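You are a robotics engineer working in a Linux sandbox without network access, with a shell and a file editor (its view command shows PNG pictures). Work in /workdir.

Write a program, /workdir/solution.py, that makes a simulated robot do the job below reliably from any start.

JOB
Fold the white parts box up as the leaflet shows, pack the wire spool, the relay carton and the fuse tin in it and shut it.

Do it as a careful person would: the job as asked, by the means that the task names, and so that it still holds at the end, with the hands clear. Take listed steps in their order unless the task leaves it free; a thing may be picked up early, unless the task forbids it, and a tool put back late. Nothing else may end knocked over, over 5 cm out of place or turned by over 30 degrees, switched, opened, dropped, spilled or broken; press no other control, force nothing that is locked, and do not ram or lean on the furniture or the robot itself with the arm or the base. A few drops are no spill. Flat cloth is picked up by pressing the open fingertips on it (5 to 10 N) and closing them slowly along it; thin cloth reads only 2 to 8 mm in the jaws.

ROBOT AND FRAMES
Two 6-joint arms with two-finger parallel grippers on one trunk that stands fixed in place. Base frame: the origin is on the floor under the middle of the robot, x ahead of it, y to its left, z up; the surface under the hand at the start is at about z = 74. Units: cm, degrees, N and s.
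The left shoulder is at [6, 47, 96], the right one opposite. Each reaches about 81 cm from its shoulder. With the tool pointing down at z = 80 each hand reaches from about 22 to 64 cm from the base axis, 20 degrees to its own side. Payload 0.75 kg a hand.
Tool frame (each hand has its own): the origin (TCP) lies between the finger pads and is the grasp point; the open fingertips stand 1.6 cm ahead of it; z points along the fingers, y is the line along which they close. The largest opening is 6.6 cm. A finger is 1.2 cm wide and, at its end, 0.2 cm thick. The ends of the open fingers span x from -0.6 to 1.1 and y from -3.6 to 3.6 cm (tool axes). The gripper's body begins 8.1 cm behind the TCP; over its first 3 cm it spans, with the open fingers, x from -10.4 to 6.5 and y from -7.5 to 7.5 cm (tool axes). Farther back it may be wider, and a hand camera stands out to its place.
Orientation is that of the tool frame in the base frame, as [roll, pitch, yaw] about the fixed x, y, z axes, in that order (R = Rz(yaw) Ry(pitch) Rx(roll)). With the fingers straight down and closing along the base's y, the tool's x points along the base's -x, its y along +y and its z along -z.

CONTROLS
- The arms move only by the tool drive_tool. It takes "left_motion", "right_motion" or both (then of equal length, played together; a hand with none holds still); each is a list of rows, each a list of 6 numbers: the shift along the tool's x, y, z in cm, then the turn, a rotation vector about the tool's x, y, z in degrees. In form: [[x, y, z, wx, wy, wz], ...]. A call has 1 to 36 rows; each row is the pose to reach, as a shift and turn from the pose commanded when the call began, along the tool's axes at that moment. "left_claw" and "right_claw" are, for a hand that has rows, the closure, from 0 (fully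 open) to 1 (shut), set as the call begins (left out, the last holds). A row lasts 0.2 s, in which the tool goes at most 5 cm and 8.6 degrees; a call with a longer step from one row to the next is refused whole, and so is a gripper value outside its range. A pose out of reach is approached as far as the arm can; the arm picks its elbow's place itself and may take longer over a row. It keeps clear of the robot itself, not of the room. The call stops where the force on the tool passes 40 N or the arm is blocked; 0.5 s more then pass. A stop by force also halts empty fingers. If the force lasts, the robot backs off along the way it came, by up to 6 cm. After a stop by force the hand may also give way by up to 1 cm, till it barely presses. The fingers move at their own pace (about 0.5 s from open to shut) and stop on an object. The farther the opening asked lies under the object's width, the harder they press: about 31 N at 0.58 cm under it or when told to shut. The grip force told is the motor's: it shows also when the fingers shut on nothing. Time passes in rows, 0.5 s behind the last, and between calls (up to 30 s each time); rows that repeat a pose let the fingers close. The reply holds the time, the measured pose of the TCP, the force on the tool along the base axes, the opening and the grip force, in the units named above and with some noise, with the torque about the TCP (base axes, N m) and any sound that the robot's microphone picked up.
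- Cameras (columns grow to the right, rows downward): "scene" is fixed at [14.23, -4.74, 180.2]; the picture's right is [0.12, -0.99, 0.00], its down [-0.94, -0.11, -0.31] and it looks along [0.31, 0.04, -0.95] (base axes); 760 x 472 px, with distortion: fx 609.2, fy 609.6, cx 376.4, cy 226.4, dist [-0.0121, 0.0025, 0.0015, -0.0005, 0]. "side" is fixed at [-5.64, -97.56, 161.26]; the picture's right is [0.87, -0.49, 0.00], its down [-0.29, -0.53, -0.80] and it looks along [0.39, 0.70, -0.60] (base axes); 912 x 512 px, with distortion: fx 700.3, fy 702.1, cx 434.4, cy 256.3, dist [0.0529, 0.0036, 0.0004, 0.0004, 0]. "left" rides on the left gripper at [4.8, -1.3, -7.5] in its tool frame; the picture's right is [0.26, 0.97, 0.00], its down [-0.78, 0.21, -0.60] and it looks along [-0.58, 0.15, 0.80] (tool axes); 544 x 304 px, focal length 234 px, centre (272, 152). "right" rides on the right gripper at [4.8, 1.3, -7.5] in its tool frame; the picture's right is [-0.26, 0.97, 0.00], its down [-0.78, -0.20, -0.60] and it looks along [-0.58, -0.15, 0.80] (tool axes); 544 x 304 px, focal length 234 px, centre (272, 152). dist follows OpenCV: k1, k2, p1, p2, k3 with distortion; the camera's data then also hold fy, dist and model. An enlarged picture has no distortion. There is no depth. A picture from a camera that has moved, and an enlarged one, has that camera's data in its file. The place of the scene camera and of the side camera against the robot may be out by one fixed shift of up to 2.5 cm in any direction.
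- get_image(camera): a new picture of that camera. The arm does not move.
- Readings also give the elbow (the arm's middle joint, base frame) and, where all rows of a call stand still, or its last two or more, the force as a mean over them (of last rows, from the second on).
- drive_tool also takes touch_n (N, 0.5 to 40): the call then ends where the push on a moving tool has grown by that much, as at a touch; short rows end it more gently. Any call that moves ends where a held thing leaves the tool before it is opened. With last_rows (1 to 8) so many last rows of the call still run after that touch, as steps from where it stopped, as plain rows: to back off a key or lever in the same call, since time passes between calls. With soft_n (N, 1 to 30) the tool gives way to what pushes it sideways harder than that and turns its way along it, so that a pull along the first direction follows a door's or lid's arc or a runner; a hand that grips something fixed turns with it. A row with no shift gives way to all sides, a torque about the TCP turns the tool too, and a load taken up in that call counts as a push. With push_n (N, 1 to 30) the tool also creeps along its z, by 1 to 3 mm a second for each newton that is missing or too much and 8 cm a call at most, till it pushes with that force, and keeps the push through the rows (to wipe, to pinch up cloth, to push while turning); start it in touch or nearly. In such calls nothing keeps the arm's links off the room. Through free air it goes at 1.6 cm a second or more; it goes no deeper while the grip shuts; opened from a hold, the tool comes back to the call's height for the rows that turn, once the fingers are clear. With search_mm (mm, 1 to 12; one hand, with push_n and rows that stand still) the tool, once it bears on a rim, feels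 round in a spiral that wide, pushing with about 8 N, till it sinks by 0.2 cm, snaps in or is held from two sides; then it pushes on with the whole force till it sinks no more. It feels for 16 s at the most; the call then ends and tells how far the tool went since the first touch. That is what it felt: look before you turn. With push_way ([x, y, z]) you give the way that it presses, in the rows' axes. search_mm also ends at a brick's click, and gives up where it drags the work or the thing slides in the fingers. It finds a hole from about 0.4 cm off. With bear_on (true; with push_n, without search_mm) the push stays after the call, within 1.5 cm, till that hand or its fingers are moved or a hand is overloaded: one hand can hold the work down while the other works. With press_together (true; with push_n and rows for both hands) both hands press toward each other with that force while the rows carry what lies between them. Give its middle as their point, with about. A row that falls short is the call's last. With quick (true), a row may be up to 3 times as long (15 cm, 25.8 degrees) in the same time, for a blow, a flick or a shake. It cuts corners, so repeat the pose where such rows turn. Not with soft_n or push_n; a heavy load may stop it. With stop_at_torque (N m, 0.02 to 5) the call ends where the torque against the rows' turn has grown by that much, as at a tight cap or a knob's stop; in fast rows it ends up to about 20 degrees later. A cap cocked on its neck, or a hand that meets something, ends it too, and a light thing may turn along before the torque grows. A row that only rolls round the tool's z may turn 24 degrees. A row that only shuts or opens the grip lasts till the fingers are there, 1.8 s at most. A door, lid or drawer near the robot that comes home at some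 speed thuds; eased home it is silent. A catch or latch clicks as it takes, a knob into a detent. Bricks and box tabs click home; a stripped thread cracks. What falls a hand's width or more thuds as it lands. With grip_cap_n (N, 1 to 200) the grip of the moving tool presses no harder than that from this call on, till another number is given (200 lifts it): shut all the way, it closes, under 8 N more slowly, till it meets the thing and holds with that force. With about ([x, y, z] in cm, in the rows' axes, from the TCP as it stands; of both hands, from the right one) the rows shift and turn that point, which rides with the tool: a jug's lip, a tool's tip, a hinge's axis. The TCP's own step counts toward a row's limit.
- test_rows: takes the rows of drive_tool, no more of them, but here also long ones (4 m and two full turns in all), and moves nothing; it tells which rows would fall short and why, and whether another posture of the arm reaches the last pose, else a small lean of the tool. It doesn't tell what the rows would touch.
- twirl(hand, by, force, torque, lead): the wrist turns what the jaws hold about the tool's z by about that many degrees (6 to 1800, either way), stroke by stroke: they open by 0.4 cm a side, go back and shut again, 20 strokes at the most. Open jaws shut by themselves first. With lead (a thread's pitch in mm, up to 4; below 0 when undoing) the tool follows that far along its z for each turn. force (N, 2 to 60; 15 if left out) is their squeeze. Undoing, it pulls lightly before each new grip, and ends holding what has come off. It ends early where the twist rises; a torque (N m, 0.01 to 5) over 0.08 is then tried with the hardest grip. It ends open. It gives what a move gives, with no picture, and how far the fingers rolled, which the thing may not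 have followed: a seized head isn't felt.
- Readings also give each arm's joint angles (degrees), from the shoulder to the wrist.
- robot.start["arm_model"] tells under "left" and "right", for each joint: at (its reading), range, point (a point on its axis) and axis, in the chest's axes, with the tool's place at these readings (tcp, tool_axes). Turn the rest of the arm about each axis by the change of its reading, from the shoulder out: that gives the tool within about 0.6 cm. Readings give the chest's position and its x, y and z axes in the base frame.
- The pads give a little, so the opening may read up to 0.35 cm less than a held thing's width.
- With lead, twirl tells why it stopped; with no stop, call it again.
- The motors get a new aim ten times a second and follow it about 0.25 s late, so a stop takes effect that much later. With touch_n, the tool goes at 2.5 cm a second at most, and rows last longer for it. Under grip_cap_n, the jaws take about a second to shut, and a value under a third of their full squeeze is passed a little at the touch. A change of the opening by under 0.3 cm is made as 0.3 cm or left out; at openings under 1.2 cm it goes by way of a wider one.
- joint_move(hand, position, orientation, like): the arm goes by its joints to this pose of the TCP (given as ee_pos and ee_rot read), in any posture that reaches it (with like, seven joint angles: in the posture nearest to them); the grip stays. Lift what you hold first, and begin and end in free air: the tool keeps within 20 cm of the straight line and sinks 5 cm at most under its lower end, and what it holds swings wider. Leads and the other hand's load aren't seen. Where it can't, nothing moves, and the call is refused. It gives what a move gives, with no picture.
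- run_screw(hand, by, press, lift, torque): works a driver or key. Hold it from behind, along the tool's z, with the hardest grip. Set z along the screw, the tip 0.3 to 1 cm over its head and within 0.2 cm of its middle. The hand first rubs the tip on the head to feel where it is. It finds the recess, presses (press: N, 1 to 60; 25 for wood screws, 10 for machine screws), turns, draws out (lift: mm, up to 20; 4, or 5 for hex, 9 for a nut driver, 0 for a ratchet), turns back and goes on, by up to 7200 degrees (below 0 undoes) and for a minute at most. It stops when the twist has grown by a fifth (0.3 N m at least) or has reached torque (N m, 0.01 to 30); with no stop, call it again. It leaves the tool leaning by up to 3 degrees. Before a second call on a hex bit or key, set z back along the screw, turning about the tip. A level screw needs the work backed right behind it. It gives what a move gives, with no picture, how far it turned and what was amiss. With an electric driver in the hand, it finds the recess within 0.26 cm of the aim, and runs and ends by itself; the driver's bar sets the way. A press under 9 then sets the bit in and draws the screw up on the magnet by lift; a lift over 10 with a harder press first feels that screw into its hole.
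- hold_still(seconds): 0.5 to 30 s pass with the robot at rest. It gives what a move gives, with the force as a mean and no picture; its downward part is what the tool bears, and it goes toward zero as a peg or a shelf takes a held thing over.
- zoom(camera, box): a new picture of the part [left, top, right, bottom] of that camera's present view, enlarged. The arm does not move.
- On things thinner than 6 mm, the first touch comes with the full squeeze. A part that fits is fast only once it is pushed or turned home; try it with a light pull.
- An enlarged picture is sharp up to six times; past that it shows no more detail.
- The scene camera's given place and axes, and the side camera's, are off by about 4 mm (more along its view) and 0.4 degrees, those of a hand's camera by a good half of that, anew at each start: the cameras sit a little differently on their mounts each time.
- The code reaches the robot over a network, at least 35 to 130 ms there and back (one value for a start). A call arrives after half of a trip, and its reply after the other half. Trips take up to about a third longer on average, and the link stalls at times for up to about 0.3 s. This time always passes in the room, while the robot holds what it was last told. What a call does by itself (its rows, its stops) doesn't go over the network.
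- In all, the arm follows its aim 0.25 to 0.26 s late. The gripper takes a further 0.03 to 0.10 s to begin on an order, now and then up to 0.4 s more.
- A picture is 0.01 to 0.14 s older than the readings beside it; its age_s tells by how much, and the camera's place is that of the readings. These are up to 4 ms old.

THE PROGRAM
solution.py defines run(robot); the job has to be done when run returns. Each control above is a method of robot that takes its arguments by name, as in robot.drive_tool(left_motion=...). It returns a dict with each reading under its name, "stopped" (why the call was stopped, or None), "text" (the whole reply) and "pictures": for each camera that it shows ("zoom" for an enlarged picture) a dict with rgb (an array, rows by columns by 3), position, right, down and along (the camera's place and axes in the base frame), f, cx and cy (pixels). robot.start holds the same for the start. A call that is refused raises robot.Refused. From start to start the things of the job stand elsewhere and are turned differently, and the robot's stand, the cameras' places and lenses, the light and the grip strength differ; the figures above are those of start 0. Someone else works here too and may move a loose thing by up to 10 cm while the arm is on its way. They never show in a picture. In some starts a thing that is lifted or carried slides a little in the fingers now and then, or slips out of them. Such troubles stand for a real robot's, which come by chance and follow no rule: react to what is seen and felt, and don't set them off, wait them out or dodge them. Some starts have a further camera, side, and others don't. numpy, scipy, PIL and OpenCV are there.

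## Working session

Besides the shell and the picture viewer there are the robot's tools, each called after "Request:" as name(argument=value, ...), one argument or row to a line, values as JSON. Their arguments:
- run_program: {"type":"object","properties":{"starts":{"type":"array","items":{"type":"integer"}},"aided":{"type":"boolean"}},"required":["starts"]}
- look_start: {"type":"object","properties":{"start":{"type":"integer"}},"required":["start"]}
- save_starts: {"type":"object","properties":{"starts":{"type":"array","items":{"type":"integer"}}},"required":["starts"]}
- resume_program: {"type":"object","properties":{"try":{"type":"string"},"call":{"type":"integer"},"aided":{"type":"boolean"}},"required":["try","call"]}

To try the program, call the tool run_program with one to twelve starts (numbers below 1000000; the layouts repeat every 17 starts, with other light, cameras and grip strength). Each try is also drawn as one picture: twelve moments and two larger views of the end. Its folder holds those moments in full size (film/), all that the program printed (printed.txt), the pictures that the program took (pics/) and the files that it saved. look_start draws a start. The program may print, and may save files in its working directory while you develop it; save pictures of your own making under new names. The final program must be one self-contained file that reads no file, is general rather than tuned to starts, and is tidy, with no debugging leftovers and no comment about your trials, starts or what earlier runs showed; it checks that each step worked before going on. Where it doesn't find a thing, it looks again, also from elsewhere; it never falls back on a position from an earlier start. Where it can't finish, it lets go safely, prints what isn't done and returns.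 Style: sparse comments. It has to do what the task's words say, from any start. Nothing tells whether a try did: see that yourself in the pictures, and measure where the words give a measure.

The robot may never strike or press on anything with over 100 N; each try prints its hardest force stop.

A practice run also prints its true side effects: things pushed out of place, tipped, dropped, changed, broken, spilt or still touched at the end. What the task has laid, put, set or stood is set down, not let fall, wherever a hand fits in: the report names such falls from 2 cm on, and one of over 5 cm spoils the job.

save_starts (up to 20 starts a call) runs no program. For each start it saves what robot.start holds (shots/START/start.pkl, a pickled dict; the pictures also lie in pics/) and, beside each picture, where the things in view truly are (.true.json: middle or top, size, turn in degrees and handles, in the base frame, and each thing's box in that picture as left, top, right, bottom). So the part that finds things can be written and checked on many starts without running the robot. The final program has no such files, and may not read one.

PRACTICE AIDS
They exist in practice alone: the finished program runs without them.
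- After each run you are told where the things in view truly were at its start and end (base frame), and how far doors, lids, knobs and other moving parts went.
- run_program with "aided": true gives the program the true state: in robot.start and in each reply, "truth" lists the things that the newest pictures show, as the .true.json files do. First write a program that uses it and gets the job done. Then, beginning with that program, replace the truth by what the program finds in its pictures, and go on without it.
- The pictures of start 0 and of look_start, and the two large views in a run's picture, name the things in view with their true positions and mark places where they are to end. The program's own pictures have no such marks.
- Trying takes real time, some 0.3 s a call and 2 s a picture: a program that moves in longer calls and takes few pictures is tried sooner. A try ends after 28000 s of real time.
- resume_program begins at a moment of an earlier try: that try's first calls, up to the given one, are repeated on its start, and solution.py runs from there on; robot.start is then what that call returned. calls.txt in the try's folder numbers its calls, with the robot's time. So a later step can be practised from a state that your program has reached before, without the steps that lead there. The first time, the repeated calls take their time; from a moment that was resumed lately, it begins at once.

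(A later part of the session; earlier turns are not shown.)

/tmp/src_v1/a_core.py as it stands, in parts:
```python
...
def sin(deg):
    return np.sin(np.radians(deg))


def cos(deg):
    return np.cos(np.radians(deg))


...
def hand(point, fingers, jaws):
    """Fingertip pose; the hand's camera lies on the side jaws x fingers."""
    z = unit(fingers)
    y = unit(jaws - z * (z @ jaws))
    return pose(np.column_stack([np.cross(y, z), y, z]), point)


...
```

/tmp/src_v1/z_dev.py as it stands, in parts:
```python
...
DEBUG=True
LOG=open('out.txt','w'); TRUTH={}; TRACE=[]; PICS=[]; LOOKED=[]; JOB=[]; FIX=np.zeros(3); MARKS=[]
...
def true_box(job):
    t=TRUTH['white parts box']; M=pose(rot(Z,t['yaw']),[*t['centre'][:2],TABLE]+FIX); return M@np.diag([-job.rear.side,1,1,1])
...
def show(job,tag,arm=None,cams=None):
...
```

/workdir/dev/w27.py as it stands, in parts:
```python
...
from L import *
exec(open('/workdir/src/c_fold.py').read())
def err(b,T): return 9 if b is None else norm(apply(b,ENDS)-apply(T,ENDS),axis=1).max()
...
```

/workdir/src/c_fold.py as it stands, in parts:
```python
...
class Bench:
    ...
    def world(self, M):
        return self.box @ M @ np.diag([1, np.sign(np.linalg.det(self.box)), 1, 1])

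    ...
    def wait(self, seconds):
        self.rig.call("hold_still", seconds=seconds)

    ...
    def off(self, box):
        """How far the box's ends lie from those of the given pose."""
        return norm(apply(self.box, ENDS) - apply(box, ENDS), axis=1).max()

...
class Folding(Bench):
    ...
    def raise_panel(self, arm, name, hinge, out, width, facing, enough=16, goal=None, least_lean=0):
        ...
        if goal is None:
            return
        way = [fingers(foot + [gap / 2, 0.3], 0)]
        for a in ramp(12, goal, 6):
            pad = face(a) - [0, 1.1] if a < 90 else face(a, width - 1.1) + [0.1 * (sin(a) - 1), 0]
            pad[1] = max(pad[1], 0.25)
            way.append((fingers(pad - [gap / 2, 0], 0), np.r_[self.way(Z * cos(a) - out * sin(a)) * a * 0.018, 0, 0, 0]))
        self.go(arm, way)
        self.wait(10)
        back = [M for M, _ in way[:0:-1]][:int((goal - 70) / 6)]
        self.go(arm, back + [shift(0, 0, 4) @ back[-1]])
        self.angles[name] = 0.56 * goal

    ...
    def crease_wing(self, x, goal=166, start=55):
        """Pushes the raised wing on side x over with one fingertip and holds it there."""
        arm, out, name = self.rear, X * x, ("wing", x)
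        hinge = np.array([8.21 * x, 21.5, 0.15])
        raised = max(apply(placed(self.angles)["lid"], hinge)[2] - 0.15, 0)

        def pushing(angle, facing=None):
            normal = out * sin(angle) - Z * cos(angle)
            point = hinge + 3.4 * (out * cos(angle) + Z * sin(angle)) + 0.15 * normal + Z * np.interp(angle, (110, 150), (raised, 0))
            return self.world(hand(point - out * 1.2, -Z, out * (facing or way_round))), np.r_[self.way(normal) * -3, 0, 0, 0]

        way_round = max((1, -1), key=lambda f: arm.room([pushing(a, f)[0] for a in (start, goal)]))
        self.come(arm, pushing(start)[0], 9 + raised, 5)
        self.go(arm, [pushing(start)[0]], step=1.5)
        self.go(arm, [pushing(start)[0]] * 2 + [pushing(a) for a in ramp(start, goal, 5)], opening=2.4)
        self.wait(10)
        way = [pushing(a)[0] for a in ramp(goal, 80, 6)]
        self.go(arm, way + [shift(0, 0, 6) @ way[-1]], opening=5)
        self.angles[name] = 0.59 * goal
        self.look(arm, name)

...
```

View /workdir/v/leaf.png

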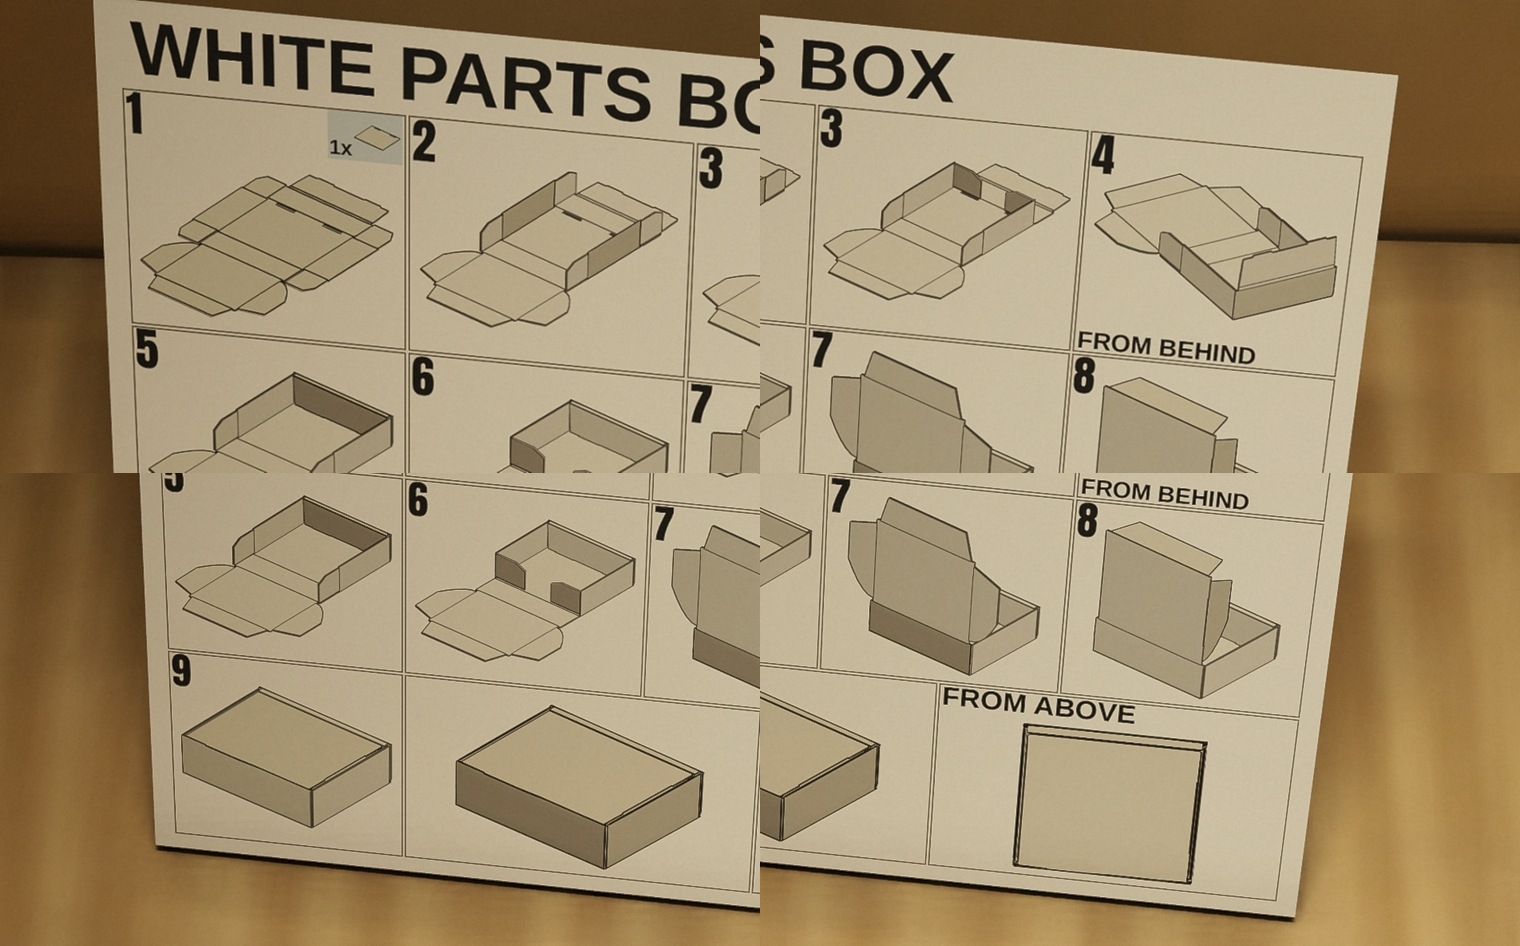

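Request:
run_program(
  starts=[80,82,78,70,76,81,85,86],
  aided=true,
)

```text
start 80: the program ran to its end; ended at 1297 s after 553 calls; force stops 0; side effects: none; picture: runs/066_start80/film.png
truly, at the start (base frame, cm): white parts box middle [39.7, -2.2, 74.1], turned -13.0 degrees; wire spool middle [35.5, 46.5, 74.9], turned -85.0 degrees; white parts box inside top [39.8, -2.0, 74.3], turned -13.0 degrees; relay carton middle [48.9, -31.9, 74.9], turned 145.0 degrees; fuse tin middle [38.4, -30.1, 74.8], turned -8.0 degrees; white parts box left back ear middle [31.0, 10.3, 74.1], turned to 0.0 degrees (shut 90.0, open 0.0); white parts box left lid wing middle [34.3, 20.0, 74.1], turned to 0.0 degrees (shut 90.0, open 0.0); white parts box back wall middle [42.0, 7.9, 74.1], turned to -0.0 degrees (shut 90.0, open 0.0); white parts box inner wall middle [36.1, -18.1, 74.1], turned to -0.0 degrees (shut 90.0, open 0.0); white parts box wall top middle [36.8, -15.2, 74.1], turned to -0.0 degrees (shut 90.0, open 0.0); white parts box left side middle [28.7, 0.3, 74.1], turned to -0.0 degrees (shut 90.0, open 0.0); white parts box lid middle [44.2, 17.4, 74.1], turned to 0.0 degrees (shut 90.0, open 0.0); white parts box front wall middle [37.4, -12.3, 74.1], turned to -0.0 degrees (shut 90.0, open 0.0); white parts box right front ear middle [48.5, -14.7, 74.1], turned to -0.0 degrees (shut 90.0, open 0.0); white parts box left front ear middle [26.4, -9.7, 74.1], turned to -0.0 degrees (shut 90.0, open 0.0); white parts box lid flap middle [46.3, 26.5, 74.1], turned to 0.0 degrees (shut 90.0, open 0.0)
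truly, at the end (base frame, cm): white parts box middle [37.6, 2.9, 74.1], turned 0.0 degrees; relay carton middle [40.4, 5.6, 75.2], turned 91.0 degrees
truly, parts that move: white parts box left back ear turns from 90 (shut) to 0 (open) degrees: 0 at the start, -33.7 to 148.4 on the way, 89.5 at the end; white parts box left lid wing turns from 90 (shut) to 0 (open) degrees: 0 at the start, 0 to 153.7 on the way, 90.9 at the end; white parts box back wall turns from 90 (shut) to 0 (open) degrees: -0 at the start, -1.2 to 90.5 on the way, 87.8 at the end; white parts box inner wall turns from 90 (shut) to 0 (open) degrees: -0 at the start, -0 to 124.6 on the way, 90.5 at the end; white parts box wall top turns from 90 (shut) to 0 (open) degrees: -0 at the start, -1.2 to 90.3 on the way, 88.7 at the end; white parts box left side turns from 90 (shut) to 0 (open) degrees: -0 at the start, -0 to 148.2 on the way, 89.7 at the end; white parts box lid turns from 90 (shut) to 0 (open) degrees: 0 at the start, -0.2 to 94.6 on the way, 94.6 at the end; white parts box front wall turns from 90 (shut) to 0 (open) degrees: -0 at the start, -0.2 to 90.5 on the way, 89.5 at the end
Trying again: the wire spool was not grasped well.
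Trying again: injected.

start 82: the program ran to its end; ended at 1281 s after 510 calls; force stops 0; side effects: none; picture: runs/066_start82/film.png
truly, at the start (base frame, cm): white parts box middle [40.0, 11.0, 74.1], turned -176.0 degrees; wire spool middle [47.2, 37.9, 74.9], turned -88.0 degrees; white parts box inside top [40.0, 10.8, 74.3], turned -176.0 degrees; relay carton middle [46.0, -36.6, 74.9], turned 177.0 degrees; fuse tin middle [34.1, -28.3, 74.8], turned -16.0 degrees; white parts box front wall middle [39.4, 21.3, 74.1], turned to -0.0 degrees (shut 90.0, open 0.0); white parts box wall top middle [39.2, 24.3, 74.1], turned to -0.0 degrees (shut 90.0, open 0.0); white parts box inner wall middle [39.0, 27.2, 74.1], turned to -0.0 degrees (shut 90.0, open 0.0); white parts box right front ear middle [28.1, 20.5, 74.1], turned to -0.0 degrees (shut 90.0, open 0.0); white parts box right side middle [28.7, 10.3, 74.1], turned to -0.0 degrees (shut 90.0, open 0.0); white parts box left front ear middle [50.7, 21.9, 74.1], turned to -0.0 degrees (shut 90.0, open 0.0); white parts box left side middle [51.3, 11.7, 74.1], turned to -0.0 degrees (shut 90.0, open 0.0); white parts box back wall middle [40.7, 0.7, 74.1], turned to -0.0 degrees (shut 90.0, open 0.0); white parts box right back ear middle [29.4, 0.0, 74.1], turned to 0.0 degrees (shut 90.0, open 0.0); white parts box left back ear middle [52.0, 1.5, 74.1], turned to 0.0 degrees (shut 90.0, open 0.0); white parts box right lid wing middle [31.2, -10.1, 74.1], turned to 0.0 degrees (shut 90.0, open 0.0)
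truly, at the end (base frame, cm): white parts box middle [37.6, -2.9, 74.1], turned -179.0 degrees; relay carton middle [40.2, -1.2, 75.2], turned -88.0 degrees; fuse tin middle [34.0, -0.7, 75.1], turned 91.0 degrees
truly, parts that move: white parts box front wall turns from 90 (shut) to 0 (open) degrees: -0 at the start, -0.3 to 90.6 on the way, 89.5 at the end; white parts box wall top turns from 90 (shut) to 0 (open) degrees: -0 at the start, -0.7 to 88.8 on the way, 83.9 at the end; white parts box inner wall turns from 90 (shut) to 0 (open) degrees: -0 at the start, -0 to 123.2 on the way, 95.3 at the end; white parts box right front ear turns from 90 (shut) to 0 (open) degrees: -0 at the start, -34.1 to 147.5 on the way, 89.6 at the end; white parts box right side turns from 90 (shut) to 0 (open) degrees: -0 at the start, -0 to 148.3 on the way, 89.2 at the end; white parts box left front ear turns from 90 (shut) to 0 (open) degrees: -0 at the start, -17.8 to 147.4 on the way, 89.6 at the end; white parts box left side turns from 90 (shut) to 0 (open) degrees: -0 at the start, -0 to 142.7 on the way, 89.2 at the end; white parts box back wall turns from 90 (shut) to 0 (open) degrees: -0 at the start, -1 to 90.5 on the way, 90 at the end
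Trying again: the box moved under the hand.

start 78: the program ran to its end; ended at 1130 s after 491 calls; force stops 0; side effects: none; picture: runs/066_start78/film.png
truly, at the start (base frame, cm): white parts box middle [44.1, 5.5, 74.1], turned 142.0 degrees; wire spool middle [44.9, 34.0, 74.9], turned 123.0 degrees; white parts box inside top [44.0, 5.3, 74.3], turned 142.0 degrees; relay carton middle [36.0, -32.2, 74.9], turned -89.0 degrees; fuse tin middle [52.8, -27.8, 74.8], turned -84.0 degrees; white parts box right side middle [35.2, 12.4, 74.1], turned to -0.0 degrees (shut 90.0, open 0.0); white parts box right front ear middle [41.5, 20.5, 74.1], turned to -0.0 degrees (shut 90.0, open 0.0); white parts box front wall middle [50.5, 13.6, 74.1], turned to -0.0 degrees (shut 90.0, open 0.0); white parts box wall top middle [52.3, 16.0, 74.1], turned to -0.0 degrees (shut 90.0, open 0.0); white parts box right back ear middle [28.9, 4.3, 74.1], turned to 0.0 degrees (shut 90.0, open 0.0); white parts box inner wall middle [54.1, 18.3, 74.1], turned to -0.0 degrees (shut 90.0, open 0.0); white parts box back wall middle [37.8, -2.7, 74.1], turned to -0.0 degrees (shut 90.0, open 0.0); white parts box left side middle [53.0, -1.5, 74.1], turned to -0.0 degrees (shut 90.0, open 0.0); white parts box left front ear middle [59.3, 6.6, 74.1], turned to -0.0 degrees (shut 90.0, open 0.0); white parts box lid middle [31.7, -10.4, 74.1], turned to 0.0 degrees (shut 90.0, open 0.0); white parts box lid flap middle [26.0, -17.8, 74.1], turned to 0.0 degrees (shut 90.0, open 0.0)
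truly, at the end (base frame, cm): white parts box middle [37.0, -2.8, 74.1], turned 180.0 degrees; relay carton middle [40.1, -0.7, 75.2], turned 89.0 degrees; fuse tin middle [33.6, -0.3, 75.1], turned -90.0 degrees
truly, parts that move: white parts box right side turns from 90 (shut) to 0 (open) degrees: -0 at the start, -0 to 149.7 on the way, 89.4 at the end; white parts box right front ear turns from 90 (shut) to 0 (open) degrees: -0 at the start, -39.9 to 147.5 on the way, 89.6 at the end; white parts box front wall turns from 90 (shut) to 0 (open) degrees: -0 at the start, -0.2 to 90.6 on the way, 89.5 at the end; white parts box wall top turns from 90 (shut) to 0 (open) degrees: -0 at the start, -1 to 90.6 on the way, 87.2 at the end; white parts box right back ear turns from 90 (shut) to 0 (open) degrees: 0 at the start, -39.8 to 152 on the way, 89.6 at the end; white parts box inner wall turns from 90 (shut) to 0 (open) degrees: -0 at the start, -0 to 124.9 on the way, 92 at the end; white parts box back wall turns from 90 (shut) to 0 (open) degrees: -0 at the start, -1 to 90.5 on the way, 89.2 at the end; white parts box left side turns from 90 (shut) to 0 (open) degrees: -0 at the start, -0 to 143 on the way, 89.4 at the end

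start 70: the program ran to its end; ended at 1246 s after 522 calls; force stops 0; side effects: none; picture: runs/066_start70/film.png
truly, at the start (base frame, cm): white parts box middle [38.8, -8.7, 74.1], turned 14.0 degrees; wire spool middle [36.4, 41.0, 74.9], turned 26.0 degrees; white parts box inside top [38.8, -8.5, 74.3], turned 14.0 degrees; relay carton middle [58.1, -28.0, 74.9], turned -153.0 degrees; fuse tin middle [38.9, -44.9, 74.8], turned -76.0 degrees; white parts box lid middle [34.0, 10.9, 74.1], turned to 0.0 degrees (shut 90.0, open 0.0); white parts box back wall middle [36.4, 1.4, 74.1], turned to -0.0 degrees (shut 90.0, open 0.0); white parts box inner wall middle [42.7, -24.5, 74.1], turned to -0.0 degrees (shut 90.0, open 0.0); white parts box wall top middle [42.0, -21.6, 74.1], turned to -0.0 degrees (shut 90.0, open 0.0); white parts box left lid wing middle [24.0, 8.8, 74.1], turned to 0.0 degrees (shut 90.0, open 0.0); white parts box left front ear middle [30.3, -21.3, 74.1], turned to -0.0 degrees (shut 90.0, open 0.0); white parts box front wall middle [41.3, -18.7, 74.1], turned to -0.0 degrees (shut 90.0, open 0.0); white parts box lid flap middle [31.8, 19.9, 74.1], turned to 0.0 degrees (shut 90.0, open 0.0); white parts box right lid wing middle [43.9, 13.6, 74.1], turned to 0.0 degrees (shut 90.0, open 0.0); white parts box left back ear middle [25.4, -1.4, 74.1], turned to 0.0 degrees (shut 90.0, open 0.0); white parts box right back ear middle [47.4, 4.0, 74.1], turned to 0.0 degrees (shut 90.0, open 0.0)
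truly, at the end (base frame, cm): white parts box middle [36.7, 3.0, 74.1], turned 1.0 degrees; relay carton middle [39.2, 6.1, 75.2], turned -88.0 degrees
truly, parts that move: white parts box lid turns from 90 (shut) to 0 (open) degrees: 0 at the start, -2.5 to 93.3 on the way, 93.3 at the end; white parts box back wall turns from 90 (shut) to 0 (open) degrees: -0 at the start, -1.2 to 90.5 on the way, 87.7 at the end; white parts box inner wall turns from 90 (shut) to 0 (open) degrees: -0 at the start, -0 to 124.8 on the way, 91.5 at the end; white parts box wall top turns from 90 (shut) to 0 (open) degrees: -0 at the start, -0.1 to 90.8 on the way, 87.8 at the end; white parts box left lid wing turns from 90 (shut) to 0 (open) degrees: 0 at the start, 0 to 158.4 on the way, 94.3 at the end; white parts box left front ear turns from 90 (shut) to 0 (open) degrees: -0 at the start, -35.1 to 147.8 on the way, 89.6 at the end; white parts box front wall turns from 90 (shut) to 0 (open) degrees: -0 at the start, -0.3 to 90.5 on the way, 89.5 at the end; white parts box lid flap turns from 90 (shut) to 0 (open) degrees: 0 at the start, 0 to 111.2 on the way, 86.5 at the end
Trying again: the wing is folded by only 88 degrees.

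start 76: the program ran to its end; ended at 1435 s after 628 calls; force stops 0; side effects: none; picture: runs/066_start76/film.png
truly, at the start (base frame, cm): white parts box middle [38.9, 2.6, 74.1], turned -152.0 degrees; wire spool middle [32.5, 34.1, 74.9], turned 35.0 degrees; white parts box inside top [39.0, 2.4, 74.3], turned -152.0 degrees; relay carton middle [34.8, -32.6, 74.9], turned -77.0 degrees; fuse tin middle [46.2, -38.2, 74.8], turned -31.0 degrees; white parts box right lid wing middle [39.6, -20.3, 74.1], turned to 0.0 degrees (shut 90.0, open 0.0); white parts box lid middle [48.4, -15.1, 74.1], turned to 0.0 degrees (shut 90.0, open 0.0); white parts box front wall middle [34.0, 11.7, 74.1], turned to -0.0 degrees (shut 90.0, open 0.0); white parts box wall top middle [32.6, 14.3, 74.1], turned to -0.0 degrees (shut 90.0, open 0.0); white parts box right back ear middle [33.8, -11.8, 74.1], turned to 0.0 degrees (shut 90.0, open 0.0); white parts box inner wall middle [31.2, 16.9, 74.1], turned to -0.0 degrees (shut 90.0, open 0.0); white parts box lid flap middle [52.8, -23.4, 74.1], turned to 0.0 degrees (shut 90.0, open 0.0); white parts box back wall middle [43.8, -6.5, 74.1], turned to -0.0 degrees (shut 90.0, open 0.0); white parts box right front ear middle [24.1, 6.3, 74.1], turned to -0.0 degrees (shut 90.0, open 0.0); white parts box left front ear middle [44.0, 17.0, 74.1], turned to -0.0 degrees (shut 90.0, open 0.0); white parts box right side middle [28.9, -2.8, 74.1], turned to -0.0 degrees (shut 90.0, open 0.0)
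truly, at the end (base frame, cm): white parts box middle [37.4, -1.3, 74.1], turned -174.0 degrees; wire spool middle [37.6, -4.7, 75.2], turned 47.0 degrees; white parts box inside top [37.4, -1.5, 74.3], turned -174.0 degrees; relay carton middle [40.2, 1.0, 75.2], turned 97.0 degrees; fuse tin middle [33.7, 0.5, 75.1], turned -84.0 degrees; white parts box lid flap middle [39.1, -17.5, 92.5], turned to 63.5 degrees (shut 90.0, open 0.0); white parts box right lid wing middle [30.7, -15.0, 85.5], turned to 94.1 degrees (shut 90.0, open 0.0); white parts box lid middle [38.9, -15.8, 84.3], turned to 19.6 degrees (shut 90.0, open 0.0); white parts box left lid wing middle [47.4, -13.3, 85.5], turned to 75.3 degrees (shut 90.0, open 0.0)
truly, parts that move: white parts box right lid wing turns from 90 (shut) to 0 (open) degrees: 0 at the start, -0.1 to 158.2 on the way, 94.1 at the end; white parts box lid turns from 90 (shut) to 0 (open) degrees: 0 at the start, -2.2 to 40.2 on the way, 19.6 at the end; white parts box front wall turns from 90 (shut) to 0 (open) degrees: -0 at the start, -0.3 to 90.5 on the way, 89.5 at the end; white parts box wall top turns from 90 (shut) to 0 (open) degrees: -0 at the start, -1.1 to 89.2 on the way, 80.4 at the end; white parts box right back ear turns from 90 (shut) to 0 (open) degrees: 0 at the start, -29.8 to 151.4 on the way, 90.1 at the end; white parts box inner wall turns from 90 (shut) to 0 (open) degrees: -0 at the start, -0 to 125.2 on the way, 98.7 at the end; white parts box lid flap turns from 90 (shut) to 0 (open) degrees: 0 at the start, 0 to 111 on the way, 63.5 at the end; white parts box back wall turns from 90 (shut) to 0 (open) degrees: -0 at the start, -1.1 to 91 on the way, 44.8 at the end
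Trying again: the fuse tin was not grasped well.
Trying again: the box moved under the hand.
Trying again: the lid does not go down.
Trying again: the lid does not go down.
Trying again: the lid does not go down.
Trying again: the lid does not go down.
Trying again: the lid does not go down.
the lid does not go down

start 81: the program ran to its end; ended at 1425 s after 589 calls; force stops 0; side effects: none; picture: runs/066_start81/film.png
truly, at the start (base frame, cm): white parts box middle [47.3, 9.4, 74.1], turned 171.0 degrees; wire spool middle [34.9, 31.3, 74.9], turned 156.0 degrees; white parts box inside top [47.3, 9.2, 74.3], turned 171.0 degrees; relay carton middle [43.9, -31.9, 74.9], turned 57.0 degrees; fuse tin middle [29.6, -38.1, 74.8], turned -82.0 degrees; white parts box right lid wing middle [34.0, -9.2, 74.1], turned to 0.0 degrees (shut 90.0, open 0.0); white parts box lid middle [44.1, -10.5, 74.1], turned to 0.0 degrees (shut 90.0, open 0.0); white parts box right side middle [36.1, 11.2, 74.1], turned to -0.0 degrees (shut 90.0, open 0.0); white parts box lid flap middle [42.7, -19.7, 74.1], turned to 0.0 degrees (shut 90.0, open 0.0); white parts box right back ear middle [34.5, 1.0, 74.1], turned to 0.0 degrees (shut 90.0, open 0.0); white parts box back wall middle [45.7, -0.8, 74.1], turned to -0.0 degrees (shut 90.0, open 0.0); white parts box right front ear middle [37.7, 21.3, 74.1], turned to -0.0 degrees (shut 90.0, open 0.0); white parts box left lid wing middle [54.2, -12.4, 74.1], turned to 0.0 degrees (shut 90.0, open 0.0); white parts box front wall middle [48.9, 19.6, 74.1], turned to -0.0 degrees (shut 90.0, open 0.0); white parts box wall top middle [49.4, 22.5, 74.1], turned to -0.0 degrees (shut 90.0,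 open 0.0); white parts box inner wall middle [49.9, 25.5, 74.1], turned to -0.0 degrees (shut 90.0, open 0.0)
truly, at the end (base frame, cm): 
truly, parts that move: white parts box right lid wing turns from 90 (shut) to 0 (open) degrees: 0 at the start, -0.1 to 152.2 on the way, 90.1 at the end; white parts box lid turns from 90 (shut) to 0 (open) degrees: 0 at the start, -1.2 to 94.3 on the way, 94.3 at the end; white parts box right side turns from 90 (shut) to 0 (open) degrees: -0 at the start, -0 to 148.5 on the way, 89.6 at the end; white parts box lid flap turns from 90 (shut) to 0 (open) degrees: 0 at the start, 0 to 111.2 on the way, 85.5 at the end; white parts box right back ear turns from 90 (shut) to 0 (open) degrees: 0 at the start, -35.3 to 150.3 on the way, 89.5 at the end; white parts box back wall turns from 90 (shut) to 0 (open) degrees: -0 at the start, -1 to 90.5 on the way, 87.7 at the end; white parts box right front ear turns from 90 (shut) to 0 (open) degrees: -0 at the start, -35.3 to 147.6 on the way, 89.6 at the end; white parts box left lid wing turns from 90 (shut) to 0 (open) degrees: 0 at the start, -0.1 to 151.3 on the way, 89.4 at the end
Trying again: the box moved under the hand.
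Trying again: the relay carton was not grasped well.
Trying again: the lid is folded by only 38 degrees.

start 85: the program ran to its end; ended at 1199 s after 500 calls; force stops 0; side effects: none; picture: runs/066_start85/film.png
truly, at the start (base frame, cm): white parts box middle [47.7, 7.3, 74.1], turned 158.0 degrees; wire spool middle [60.3, 39.2, 74.9], turned 27.0 degrees; white parts box inside top [47.6, 7.1, 74.3], turned 158.0 degrees; relay carton middle [25.0, -30.1, 74.9], turned -153.0 degrees; fuse tin middle [49.5, -42.2, 74.8], turned 130.0 degrees; white parts box right side middle [37.2, 11.6, 74.1], turned to -0.0 degrees (shut 90.0, open 0.0); white parts box right front ear middle [41.1, 21.1, 74.1], turned to -0.0 degrees (shut 90.0, open 0.0); white parts box right back ear middle [33.3, 2.1, 74.1], turned to 0.0 degrees (shut 90.0, open 0.0); white parts box front wall middle [51.6, 16.9, 74.1], turned to -0.0 degrees (shut 90.0, open 0.0); white parts box lid flap middle [36.5, -20.0, 74.1], turned to 0.0 degrees (shut 90.0, open 0.0); white parts box back wall middle [43.7, -2.2, 74.1], turned to -0.0 degrees (shut 90.0, open 0.0); white parts box lid middle [40.0, -11.3, 74.1], turned to 0.0 degrees (shut 90.0, open 0.0); white parts box wall top middle [52.7, 19.6, 74.1], turned to -0.0 degrees (shut 90.0, open 0.0); white parts box inner wall middle [53.8, 22.3, 74.1], turned to -0.0 degrees (shut 90.0, open 0.0); white parts box left lid wing middle [49.4, -15.5, 74.1], turned to 0.0 degrees (shut 90.0, open 0.0); white parts box right lid wing middle [30.4, -7.7, 74.1], turned to 0.0 degrees (shut 90.0, open 0.0)
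truly, at the end (base frame, cm): white parts box middle [36.8, -2.6, 74.1], turned -179.0 degrees; relay carton middle [39.6, 0.1, 75.2], turned 92.0 degrees; fuse tin middle [33.2, -0.4, 75.1], turned 91.0 degrees
truly, parts that move: white parts box right side turns from 90 (shut) to 0 (open) degrees: -0 at the start, -0 to 149.3 on the way, 89.3 at the end; white parts box right front ear turns from 90 (shut) to 0 (open) degrees: -0 at the start, -38.5 to 147.7 on the way, 89.6 at the end; white parts box right back ear turns from 90 (shut) to 0 (open) degrees: 0 at the start, -38.4 to 152.1 on the way, 89.5 at the end; white parts box front wall turns from 90 (shut) to 0 (open) degrees: -0 at the start, -0.3 to 90.6 on the way, 89.5 at the end; white parts box lid flap turns from 90 (shut) to 0 (open) degrees: 0 at the start, 0 to 111.6 on the way, 87.3 at the end; white parts box back wall turns from 90 (shut) to 0 (open) degrees: -0 at the start, -1.2 to 90.5 on the way, 87.7 at the end; white parts box lid turns from 90 (shut) to 0 (open) degrees: 0 at the start, -2.8 to 92.4 on the way, 92.4 at the end; white parts box wall top turns from 90 (shut) to 0 (open) degrees: -0 at the start, -0.9 to 89.8 on the way, 86.4 at the end
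Trying again: the wing is folded by only 65 degrees.

start 86: the program ran to its end; ended at 1214 s after 528 calls; force stops 0; side effects: none; picture: runs/066_start86/film.png
truly, at the start (base frame, cm): white parts box middle [33.2, 9.9, 74.1], turned -142.0 degrees; wire spool middle [54.4, 38.8, 74.9], turned 175.0 degrees; white parts box inside top [33.3, 9.8, 74.3], turned -142.0 degrees; relay carton middle [26.2, -30.8, 74.9], turned -39.0 degrees; fuse tin middle [40.7, -38.1, 74.8], turned -72.0 degrees; white parts box right lid wing middle [37.6, -12.5, 74.1], turned to 0.0 degrees (shut 90.0, open 0.0); white parts box right back ear middle [30.5, -5.1, 74.1], turned to 0.0 degrees (shut 90.0, open 0.0); white parts box lid middle [45.5, -6.0, 74.1], turned to 0.0 degrees (shut 90.0, open 0.0); white parts box front wall middle [26.8, 18.1, 74.1], turned to -0.0 degrees (shut 90.0, open 0.0); white parts box back wall middle [39.5, 1.8, 74.1], turned to -0.0 degrees (shut 90.0, open 0.0); white parts box wall top middle [25.0, 20.4, 74.1], turned to -0.0 degrees (shut 90.0, open 0.0); white parts box left front ear middle [35.8, 25.0, 74.1], turned to -0.0 degrees (shut 90.0, open 0.0); white parts box inner wall middle [23.2, 22.8, 74.1], turned to -0.0 degrees (shut 90.0, open 0.0); white parts box right side middle [24.2, 3.0, 74.1], turned to -0.0 degrees (shut 90.0, open 0.0); white parts box left side middle [42.1, 16.9, 74.1], turned to -0.0 degrees (shut 90.0, open 0.0); white parts box lid flap middle [51.2, -13.3, 74.1], turned to 0.0 degrees (shut 90.0, open 0.0)
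truly, at the end (base frame, cm): white parts box middle [37.4, -2.8, 74.1], turned -180.0 degrees; relay carton middle [40.5, -0.8, 75.2], turned 90.0 degrees; fuse tin middle [34.3, -0.5, 75.1], turned 90.0 degrees
truly, parts that move: white parts box right lid wing turns from 90 (shut) to 0 (open) degrees: 0 at the start, -0.2 to 150 on the way, 88.9 at the end; white parts box right back ear turns from 90 (shut) to 0 (open) degrees: 0 at the start, -34.1 to 149.9 on the way, 89.5 at the end; white parts box lid turns from 90 (shut) to 0 (open) degrees: 0 at the start, -1.7 to 92.6 on the way, 92.6 at the end; white parts box front wall turns from 90 (shut) to 0 (open) degrees: -0 at the start, -0.3 to 90.6 on the way, 89.5 at the end; white parts box back wall turns from 90 (shut) to 0 (open) degrees: -0 at the start, -1.1 to 90.5 on the way, 87.6 at the end; white parts box wall top turns from 90 (shut) to 0 (open) degrees: -0 at the start, -1 to 86.4 on the way, 81.3 at the end; white parts box left front ear turns from 90 (shut) to 0 (open) degrees: -0 at the start, -17 to 147.6 on the way, 89.6 at the end; white parts box inner wall turns from 90 (shut) to 0 (open) degrees: -0 at the start, -0 to 124.9 on the way, 97.9 at the end
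Trying again: the box moved under the hand.
```

```bash
cd /workdir; for s in 80 82 78 70 76 81 85 86; do echo "### $s"; sed -n '/\[9 /,/\[15 /p' runs/066_start$s/out.txt | head -n -1 | cut -c1-420; done
```

```text
### 80
[9 back wall up n341 t724] 346:s77 flap0 | 357:s76 flap5 | !! 362 ['stopped in row 2 (left hand): the held thing left the tool; the commanded pose is now the measured one'] | 369:s78 flap22 | 380:s78 flap38 | 385 back up: s-=89 wt=86 iw=93 lid=16 flap=40 e[-0.2 -0.3 -0.1] F[2 2 0] op 2.9 | 390:s75 bw41 lid7 | 
[10 wings in n390 t825] 402:s63 bw39 lid9 w-65 | 
[11 wings in n402 t864] 413:s65 bw32 lid10 w+62 | RETRY 413 injected
417:s67 bw31(40) lid12(3) w+62 w-65 flap38 | 428:s63 bw29 lid13 w+65 | 
[12 flap in n428 t952] 429:s72 flap30 | 439:s76 bw2 flap65 | 
[13 wings creased n439 t990] 448:s74 w-92 | 
[14 wings creased n448 t1024] 456:s76 w+92 | 
### 82
[9 back wall up n307 t679] 312:s67 flap0 | 323:s66 flap15 | 334:s67 flap32 | 339 back up: tilt 2 wt=86 iw=93 lid=13 flap=33 e[-0.2 -0.1 0 ] F[2 2 1] op 3.15 | 344:s66 bw43 lid0 | 
[10 wings in n344 t760] 356:s58R4 bw42 lid0 w-65 | 
[11 wings in n356 t801] 367:s61 bw43 lid-1 w+65 | 
[12 flap in n367 t846] 368:s66 flap22 | 378:s68 bw1 flap62 | 
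[13 wings creased n378 t882] 386:s58R4 w-92 | 
[14 wings creased n386 t915] 394:s54R4 w+65 | RETRY 394 the box moved under the hand
399:s60 bw3 lid1 w+65 flap62 | 407:s51R4 e0.4 w+95 | 
### 78
[9 back wall up n308 t641] 313:s76 flap0 | 324:s77 flap5 | 335:s81 flap25 | 340 back up: wt=87 lid=14 flap=27 e[-0.4 -0 0.2] F[1 2 1] op 3.16 | 345:s81 bw43 lid0 | 
[10 wings in n345 t719] 357:s68 bw42 lid0 w-65 | 
[11 wings in n357 t758] 368:s76 bw40 lid0 w+62 | 
[12 flap in n368 t797] 369:s77 flap25(20) | 379:s74 bw1 flap62 | 
[13 wings creased n379 t832] 387:s73 e0.4 w-92 | 
[14 wings creased n387 t865] 395:s70 w+92 | 
### 70
[9 back wall up n305 t656] 310:s77 flap-2 | 321:s78 flap15 | 332:s77 flap32 | 337 back up: s+=90 s-=89 wt=88 iw=91 lid=14 flap=32 e[-0.2 -0.2 0.3] F[1 2 2] op 2.94 | 342:s76 bw43 lid-1 | 
[10 wings in n342 t737] 354:s66 bw42 lid-1 w-65 | 
[11 wings in n354 t778] 365:s68 e0.4 bw43 lid-4 w+65 | 
[12 flap in n365 t818] 366:s72 e0.4 flap30(25) | 376:s75 e0.4 bw1 flap65 | 
[13 wings creased n376 t852] 384:s73 w-88 | RETRY 384 the wing is folded by only 88 degrees
389:s73 bw-3(4) lid7(-0) w+65 flap62 | 397:s70 e0.4 w-98 | 
[14 wings creased n397 t929] 405:s73 w+95 | 
### 76
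[9 back wall up n333 t694] 338:s81 flap0 | 349:s80 flap12 | 360:s83 flap28(31) | 365 back up: s+=90 s-=89 iw=93 lid=14 flap=31 e[-0.2 -0.1 0.4] F[1 1 1] op 2.92 | 370:s85 bw43 lid0 | 
[10 wings in n370 t772] 382:s66 bw42 lid0 w-62 | 
[11 wings in n382 t810] 393:s76 bw42 lid0 w+65 | 
[12 flap in n393 t848] 394:s78 flap25 | 404:s76 bw1 flap62 | 
[13 wings creased n404 t884] 412:s68 w-112(79)BAD | 
[14 wings creased n412 t916] 420:s65 w+70(65) | RETRY 420 the box moved under the hand
425:s75 bw2 lid0 w+65 flap62 | 432:s67 | 443:s76 w+95 | 
### 81
[9 back wall up n335 t714] 340:s77 flap0 | 351:s77 flap12 | 362:s77 flap32 | 367 back up: lid=13 flap=33 e[-0.2 -0.1 0.1] F[1 2 1] op 3.15 | 372:s74 bw43 lid-1 | 
[10 wings in n372 t794] 384:s68 bw42 lid-1 w-65 | 
[11 wings in n384 t833] 395:s68 bw43 lid-4 w+65 | 
[12 flap in n395 t872] 396:s67 flap32(25) | 406:s68 bw1 flap65 | 
[13 wings creased n406 t909] 414:s63 w-90 | 
[14 wings creased n414 t941] 422:s76 w+75(65)BAD | RETRY 422 the box moved under the hand
427:s65 bw1 lid0 flap65 | 435:s76 w+92 | 
### 85
[9 back wall up n293 t631] 298:s73 flap-2 | 309:s72 flap15 | 320:s73 flap30 | 325 back up: tilt 2 s-=89 wt=87 iw=92 lid=14 flap=32 e[-0.2 -0.2 -0.1] F[2 2 0] op 2.98 | 330:s73 bw43 lid0 | 
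[10 wings in n330 t710] 342:s64 bw41 lid0 w-65 | 
[11 wings in n342 t751] 353:s70 bw43 lid-4 w+62 | 
[12 flap in n353 t790] 354:s70 flap30(25) | 364:s68 bw1 flap62 | 
[13 wings creased n364 t825] 372:s63 e0.4 w-65 | RETRY 372 the wing is folded by only 65 degrees
377:s70 e0.4 bw6 lid4(-1) w+65 w-65 flap62 | 385:s66 w-95 | 
[14 wings creased n385 t901] 393:s66 | 404:s58R4 w+98 | 
### 86
[9 back wall up n315 t647] 320:s74 e0.5 flap0 | 331:s76 flap12 | 342:s75 flap28(32) | 347 back up: s+=90 s-=89 wt=84 iw=95 lid=13 flap=32 e[-0.4 0.1 -0 ] F[2 3 0] op 3.14 | 352:s73 bw44 lid0 | 
[10 wings in n352 t724] 364:s71 e0.4 bw41 lid0 w-65 | 
[11 wings in n364 t763] 375:s69 e0.4 bw42 lid-1 w+65 | 
[12 flap in n375 t801] 376:s69 e0.4 flap28 | 386:s68 e0.4 bw1 flap62 | 
[13 wings creased n386 t835] 394:s62 e0.4 w-90 | 
[14 wings creased n394 t867] 402:s66 e0.7 w+72(65) | RETRY 402 the box moved under the hand
407:s67 e0.6 bw3(7) lid0 w+62 flap60 | 414:s65 e0.6 | 425:s66 e0.4 w+92(89) | 
```

```bash
cd /workdir; for s in 76 81; do echo "### $s"; sed -n '/\[18 /,$p' runs/066_start$s/out.txt | cut -c1-700; done; for d in runs/066_*; do echo "#### $(basename $d) $(grep -oE "RETRY.{0,50}|FAILED.*|[0-9]+:s[^|]*BAD[^|]*|Traceback|DONE.*" $d/out.txt | tr '\n' ';' | cut -c1-600)"; done
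```

```text
### 76
[18 lid shut n502 t1116] 503:s77 | 509:s74 | 522:s66 bw12 lid0 flap62 | 525 closing: be-=98 wt=83 iw=96 bw=91 lid=40 w+=94 w-=78 flap=64 e[-0.9 0.8 1.1] F[10 20 17] op 3.15 | RETRY 526 the lid does not go down
531:s60R4 bw57(43)BAD lid0(17)BAD flap62 | 534:s61 | 540 closing: e[-0.8 0.7 1.3] F[ 9 17 16] op 3.07 | RETRY 541 the lid does not go down
551:s59R4 bw57 lid0(18)BAD flap60(64) | 552:s59R4 | 558:s53R4 | 564 closing: w-=76 e[-0.9 0.6 1.4] F[11 22 18] op 3.11 | RETRY 565 the lid does not go down
570:s61 bw57(46)BAD lid7(20)BAD flap60 | 573:s52R4 | 579 closing: e[-0.9 0.5 1.6] F[10 20 18] op 3.13 | RETRY 580 the lid does not go down
590:s61 bw54 lid7(19)BAD flap60(64) | 591:s59R4 | 597:s47R12 e0.4 | 603 closing: wt=80 iw=99 e[-0.9 0.5 1.5] F[11 20 18] op 3.13 | RETRY 604 the lid does not go down
609:s65 bw55(46) lid10 flap60 | 612:s53R4 | 618 closing: e[-0.9 0.5 1.6] F[ 9 18 16] op 3.13 | RETRY 619 the lid does not go down
FAILED the lid does not go down
### 81
[18 lid shut n513 t1167] 514:s71 | 520:s67 | 533:s70 bw12 lid0 flap65 | 536 closing: be-=90 wt=85 bw=90 lid=52 w+=90 w-=90 flap=65 e[-0.5 0.3 0.1] F[1 3 3] op 3.01 | 541:s58R4 lid52 flap65 | 542 flap pushed: be+=90 bw=87 lid=58 flap=107 e[-0.5 -0.3 -0 ] F[ 2 -6 1] op 3.04 | 544 tucked: lid=81 flap=93 e[-0.2 -0.1 -0.3] F[-2 1 -1] op 3.04 | 547 pressed: lid=91 flap=89 e[-0.2 0 0.1] F[-1 0 4] op 3.01 | 554:s57R4 e0.4 bw89 lid38(93)BAD | RETRY 554 the lid is folded by only 38 degrees
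561:s58R4 bw87 lid91 flap62 | 562:s60 | 568 closing: lid=93 flap=87 e[-0.1 -0 0 ] F[2 2 1] op 2.99 | 573:s55R4 lid93 flap75(87)BAD | 574 flap pushed: e[ 0.1 0 -0.1] F[ 2 -3 1] op 2.99 | 576 tucked: e[ 0.3 -0 -0.2] F[-2 3 -2] op 2.99 | 579 pressed: e[-0.1 0.1 -0.2] F[-0 0 3] op 2.99 | 586:s64 bw87 lid92 | 
DONE 587 1406.7
#### 066_start70 113:s95 s-15(28)BAD ;RETRY 384 the wing is folded by only 88 degrees;DONE 520 1226.1;
#### 066_start76 RETRY 74 the fuse tin was not grasped well;412:s68 w-112(79)BAD ;RETRY 420 the box moved under the hand;RETRY 526 the lid does not go down;531:s60R4 bw57(43)BAD lid0(17)BAD flap62 ;RETRY 541 the lid does not go down;551:s59R4 bw57 lid0(18)BAD flap60(64) ;RETRY 565 the lid does not go down;570:s61 bw57(46)BAD lid7(20)BAD flap60 ;RETRY 580 the lid does not go down;590:s61 bw54 lid7(19)BAD flap60(64) ;RETRY 604 the lid does not go down;RETRY 619 the lid does not go down;FAILED the lid does not go down;
#### 066_start78 180:s69 fe+-5(-19)BAD be+-20 s+88 ;DONE 489 1099.7;
#### 066_start80 RETRY 60 the wire spool was not grasped well;330:s75 be+-2(-16)BAD ;RETRY 413 injected;DONE 551 1266.4;
#### 066_start81 197:s79 fe+-10(-17) be+-2(-17)BAD s+88 ;324:s74 be+-2(-17)BAD ;422:s76 w+75(65)BAD ;RETRY 422 the box moved under the hand;RETRY 465 the relay carton was not grasped well;554:s57R4 e0.4 bw89 lid38(93)BAD ;RETRY 554 the lid is folded by only 38 degrees;573:s55R4 lid93 flap75(87)BAD ;DONE 587 1406.7;
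#### 066_start82 RETRY 394 the box moved under the hand;DONE 508 1249.9;
#### 066_start85 167:s63 fe+-5(-19)BAD be+-25(-19) s+88 ;282:s72 be+-2(-18)BAD ;RETRY 372 the wing is folded by only 65 degrees;DONE 498 1168.6;
#### 066_start86 RETRY 402 the box moved under the hand;DONE 526 1183.9;
```

```bash
cd /workdir; cat dev/at; cat dev/o; cat dev/sd.py | head -30; ls runs/066_start82 runs/066_start82/film; grep -n "" runs/066_start82/calls.txt | sed -n 385,397p | cut -c1-200
```

```text
#!/usr/bin/env python3
"""at RUN_startN STAGE|N [...]: writes src/y_state.py with the state at those moments; prints the calls to resume from"""
import sys,pickle,glob,numpy as np
def plain(v):
    if isinstance(v,dict): return {k:plain(x) for k,x in v.items()}
    if isinstance(v,(list,tuple)): return [plain(x) for x in v]
    return v.tolist() if isinstance(v,(np.ndarray,np.generic)) else v
out=[]
for run,at in zip(sys.argv[1::2],sys.argv[2::2]):
    d=glob.glob(f'/workdir/runs/{run}')[0]; T,marks=pickle.load(open(d+'/trace.pkl','rb')); n=int(at) if at.isdigit() else dict(marks)[int(at[1:])]
    S=dict(T[n-1][1]); nxt=T[min(n,len(T)-1)][1]
    for k in ('box','angles','things','correction','fix','lid_left','extra'): S[k]=nxt[k]
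    for h in ('left','right'): S[h]=dict(S[h],**{k:nxt[h][k] for k in ('offset','base','error')})
    out.append(plain(S)); last=int(open(d+'/calls.txt').read().strip().split('\n')[-1].split()[0]); print(d.split('/')[-1],'call',last-len(T)+n)
open('/workdir/src/y_state.py','w').write('STATE='+repr(out)+'\n')
#!/bin/bash
# o [run]: out.txt of the newest run
r=${1:-$(ls /workdir/runs | tail -1 | cut -c1-3)}; for d in /workdir/runs/$r*; do echo "#### $(basename $d)"; cut -c1-700 $d/out.txt; done; date
#!/usr/bin/env python3
"""sd RUN_startN COLS n...: side pictures cropped around the box"""
import sys,pickle,glob,cv2,numpy as np
sys.path.insert(0,'/workdir/dev')
from mont import mont,gam
P=pickle.load(open(glob.glob('/workdir/runs/'+sys.argv[1]+'*')[0]+'/log.pkl','rb')); ims=[];lab=[]
for a in sys.argv[3:]:
    lo,_,hi=a.partition('-'); lo=int(lo); hi=int(hi or lo)
    for p in P:
        if lo<=p['n']<=hi and p['cam'] in('side','scene') and not p['zoom']:
            q=p['pic']; B=p['arms']['box']; d=np.array(B[:3,3])+[0,0,4]-q['position']; u=q['cx']+q['f']*d@q['right']/(d@q['along']); v=q['cy']+q['f']*d@q['down']/(d@q['along'])
            u,v=int(u),int(v); im=q['rgb'][max(v-85,0):v+75,max(u-110,0):u+110,::-1]
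            ims.append(cv2.resize(np.ascontiguousarray(im),None,fx=3,fy=3,interpolation=cv2.INTER_CUBIC)); lab.append(f"{p['n']} {p['cam']}")
mont(ims,int(sys.argv[2]),660,labels=lab); print(len(ims))
runs/066_start82:
calls.txt
film
film.png
log.pkl
looks.pkl
out.txt
pics
printed.txt
solution.py
trace.pkl

runs/066_start82/film:
00_0s.png
01_40s.png
02_82s.png
03_133s.png
04_206s.png
05_298s.png
06_419s.png
07_587s.png
08_815s.png
09_959s.png
10_1128s.png
11_1281s.png
385:385 914.8 s hold_still
386:386 914.9 s get_image
387:387 925.2 s drive_tool
388:388 926.8 s drive_tool
389:389 933.3 s drive_tool
390:390 943.9 s hold_still
391:391 948.1 s drive_tool
392:392 948.3 s zoom
393:393 949.5 s hold_still
394:394 949.6 s get_image
395:395 954.0 s drive_tool
396:396 955.1 s drive_tool
397:397 958.7 s drive_tool
```

```bash
cd /workdir; python3 - <<'E'
def sub(f,a,b):
    s=open(f).read(); assert s.count(a)==1,(f,a,s.count(a)); open(f,'w').write(s.replace(a,b))
C='src/c_fold.py'
sub(C,'''over with one fingertip and holds it there."""''','''over with one fingertip and holds it there.

        The fingertip slides towards the hinge meanwhile, which presses the lid to the table and keeps it from sliding."""''')
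sub(C,'''            normal = out * sin(angle) - Z * cos(angle)
            point = hinge + 3.4 * (out * cos(angle) + Z * sin(angle)) + 0.15 * normal + Z * np.interp(angle, (110, 150), (raised, 0))
            return self.world(hand(point - out * 1.2, -Z, out * (facing or way_round))), np.r_[self.way(normal) * -3, 0, 0, 0]
''','''            normal, radial = out * sin(angle) - Z * cos(angle), out * cos(angle) + Z * sin(angle)
            point = hinge + np.interp(angle, (80, 140), (3.8, 2.7)) * radial + 0.15 * normal - out * 1.2
            point += Z * np.interp(angle, (110, 150), (raised, 0))
            push = normal * 3.5 + radial * np.interp(angle, (70, 110, 140, goal), (0, 4, 4, 0))
            return self.world(hand(point, -Z, out * (facing or way_round))), np.r_[-self.way(push), 0, 0, 0]
''')
sub(C,'''        self.wait(10)
        way = [pushing(a)[0]''','''        self.wait(10)
        if DEBUG: show(self, 'creased', arm, ['side']); print('moved', round(self.off(true_box(self)), 1) if TRUTH else '', end=' | ', file=LOG)
        way = [pushing(a)[0]''')
E
dev/at 066_start82 s13 066_start85 s13 066_start76 s13 066_start86 s13 066_start81 s13; dev/mk 13 15
```

```text
066_start82 call 378
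066_start85 call 364
066_start76 call 404
066_start86 call 386
066_start81 call 406
```

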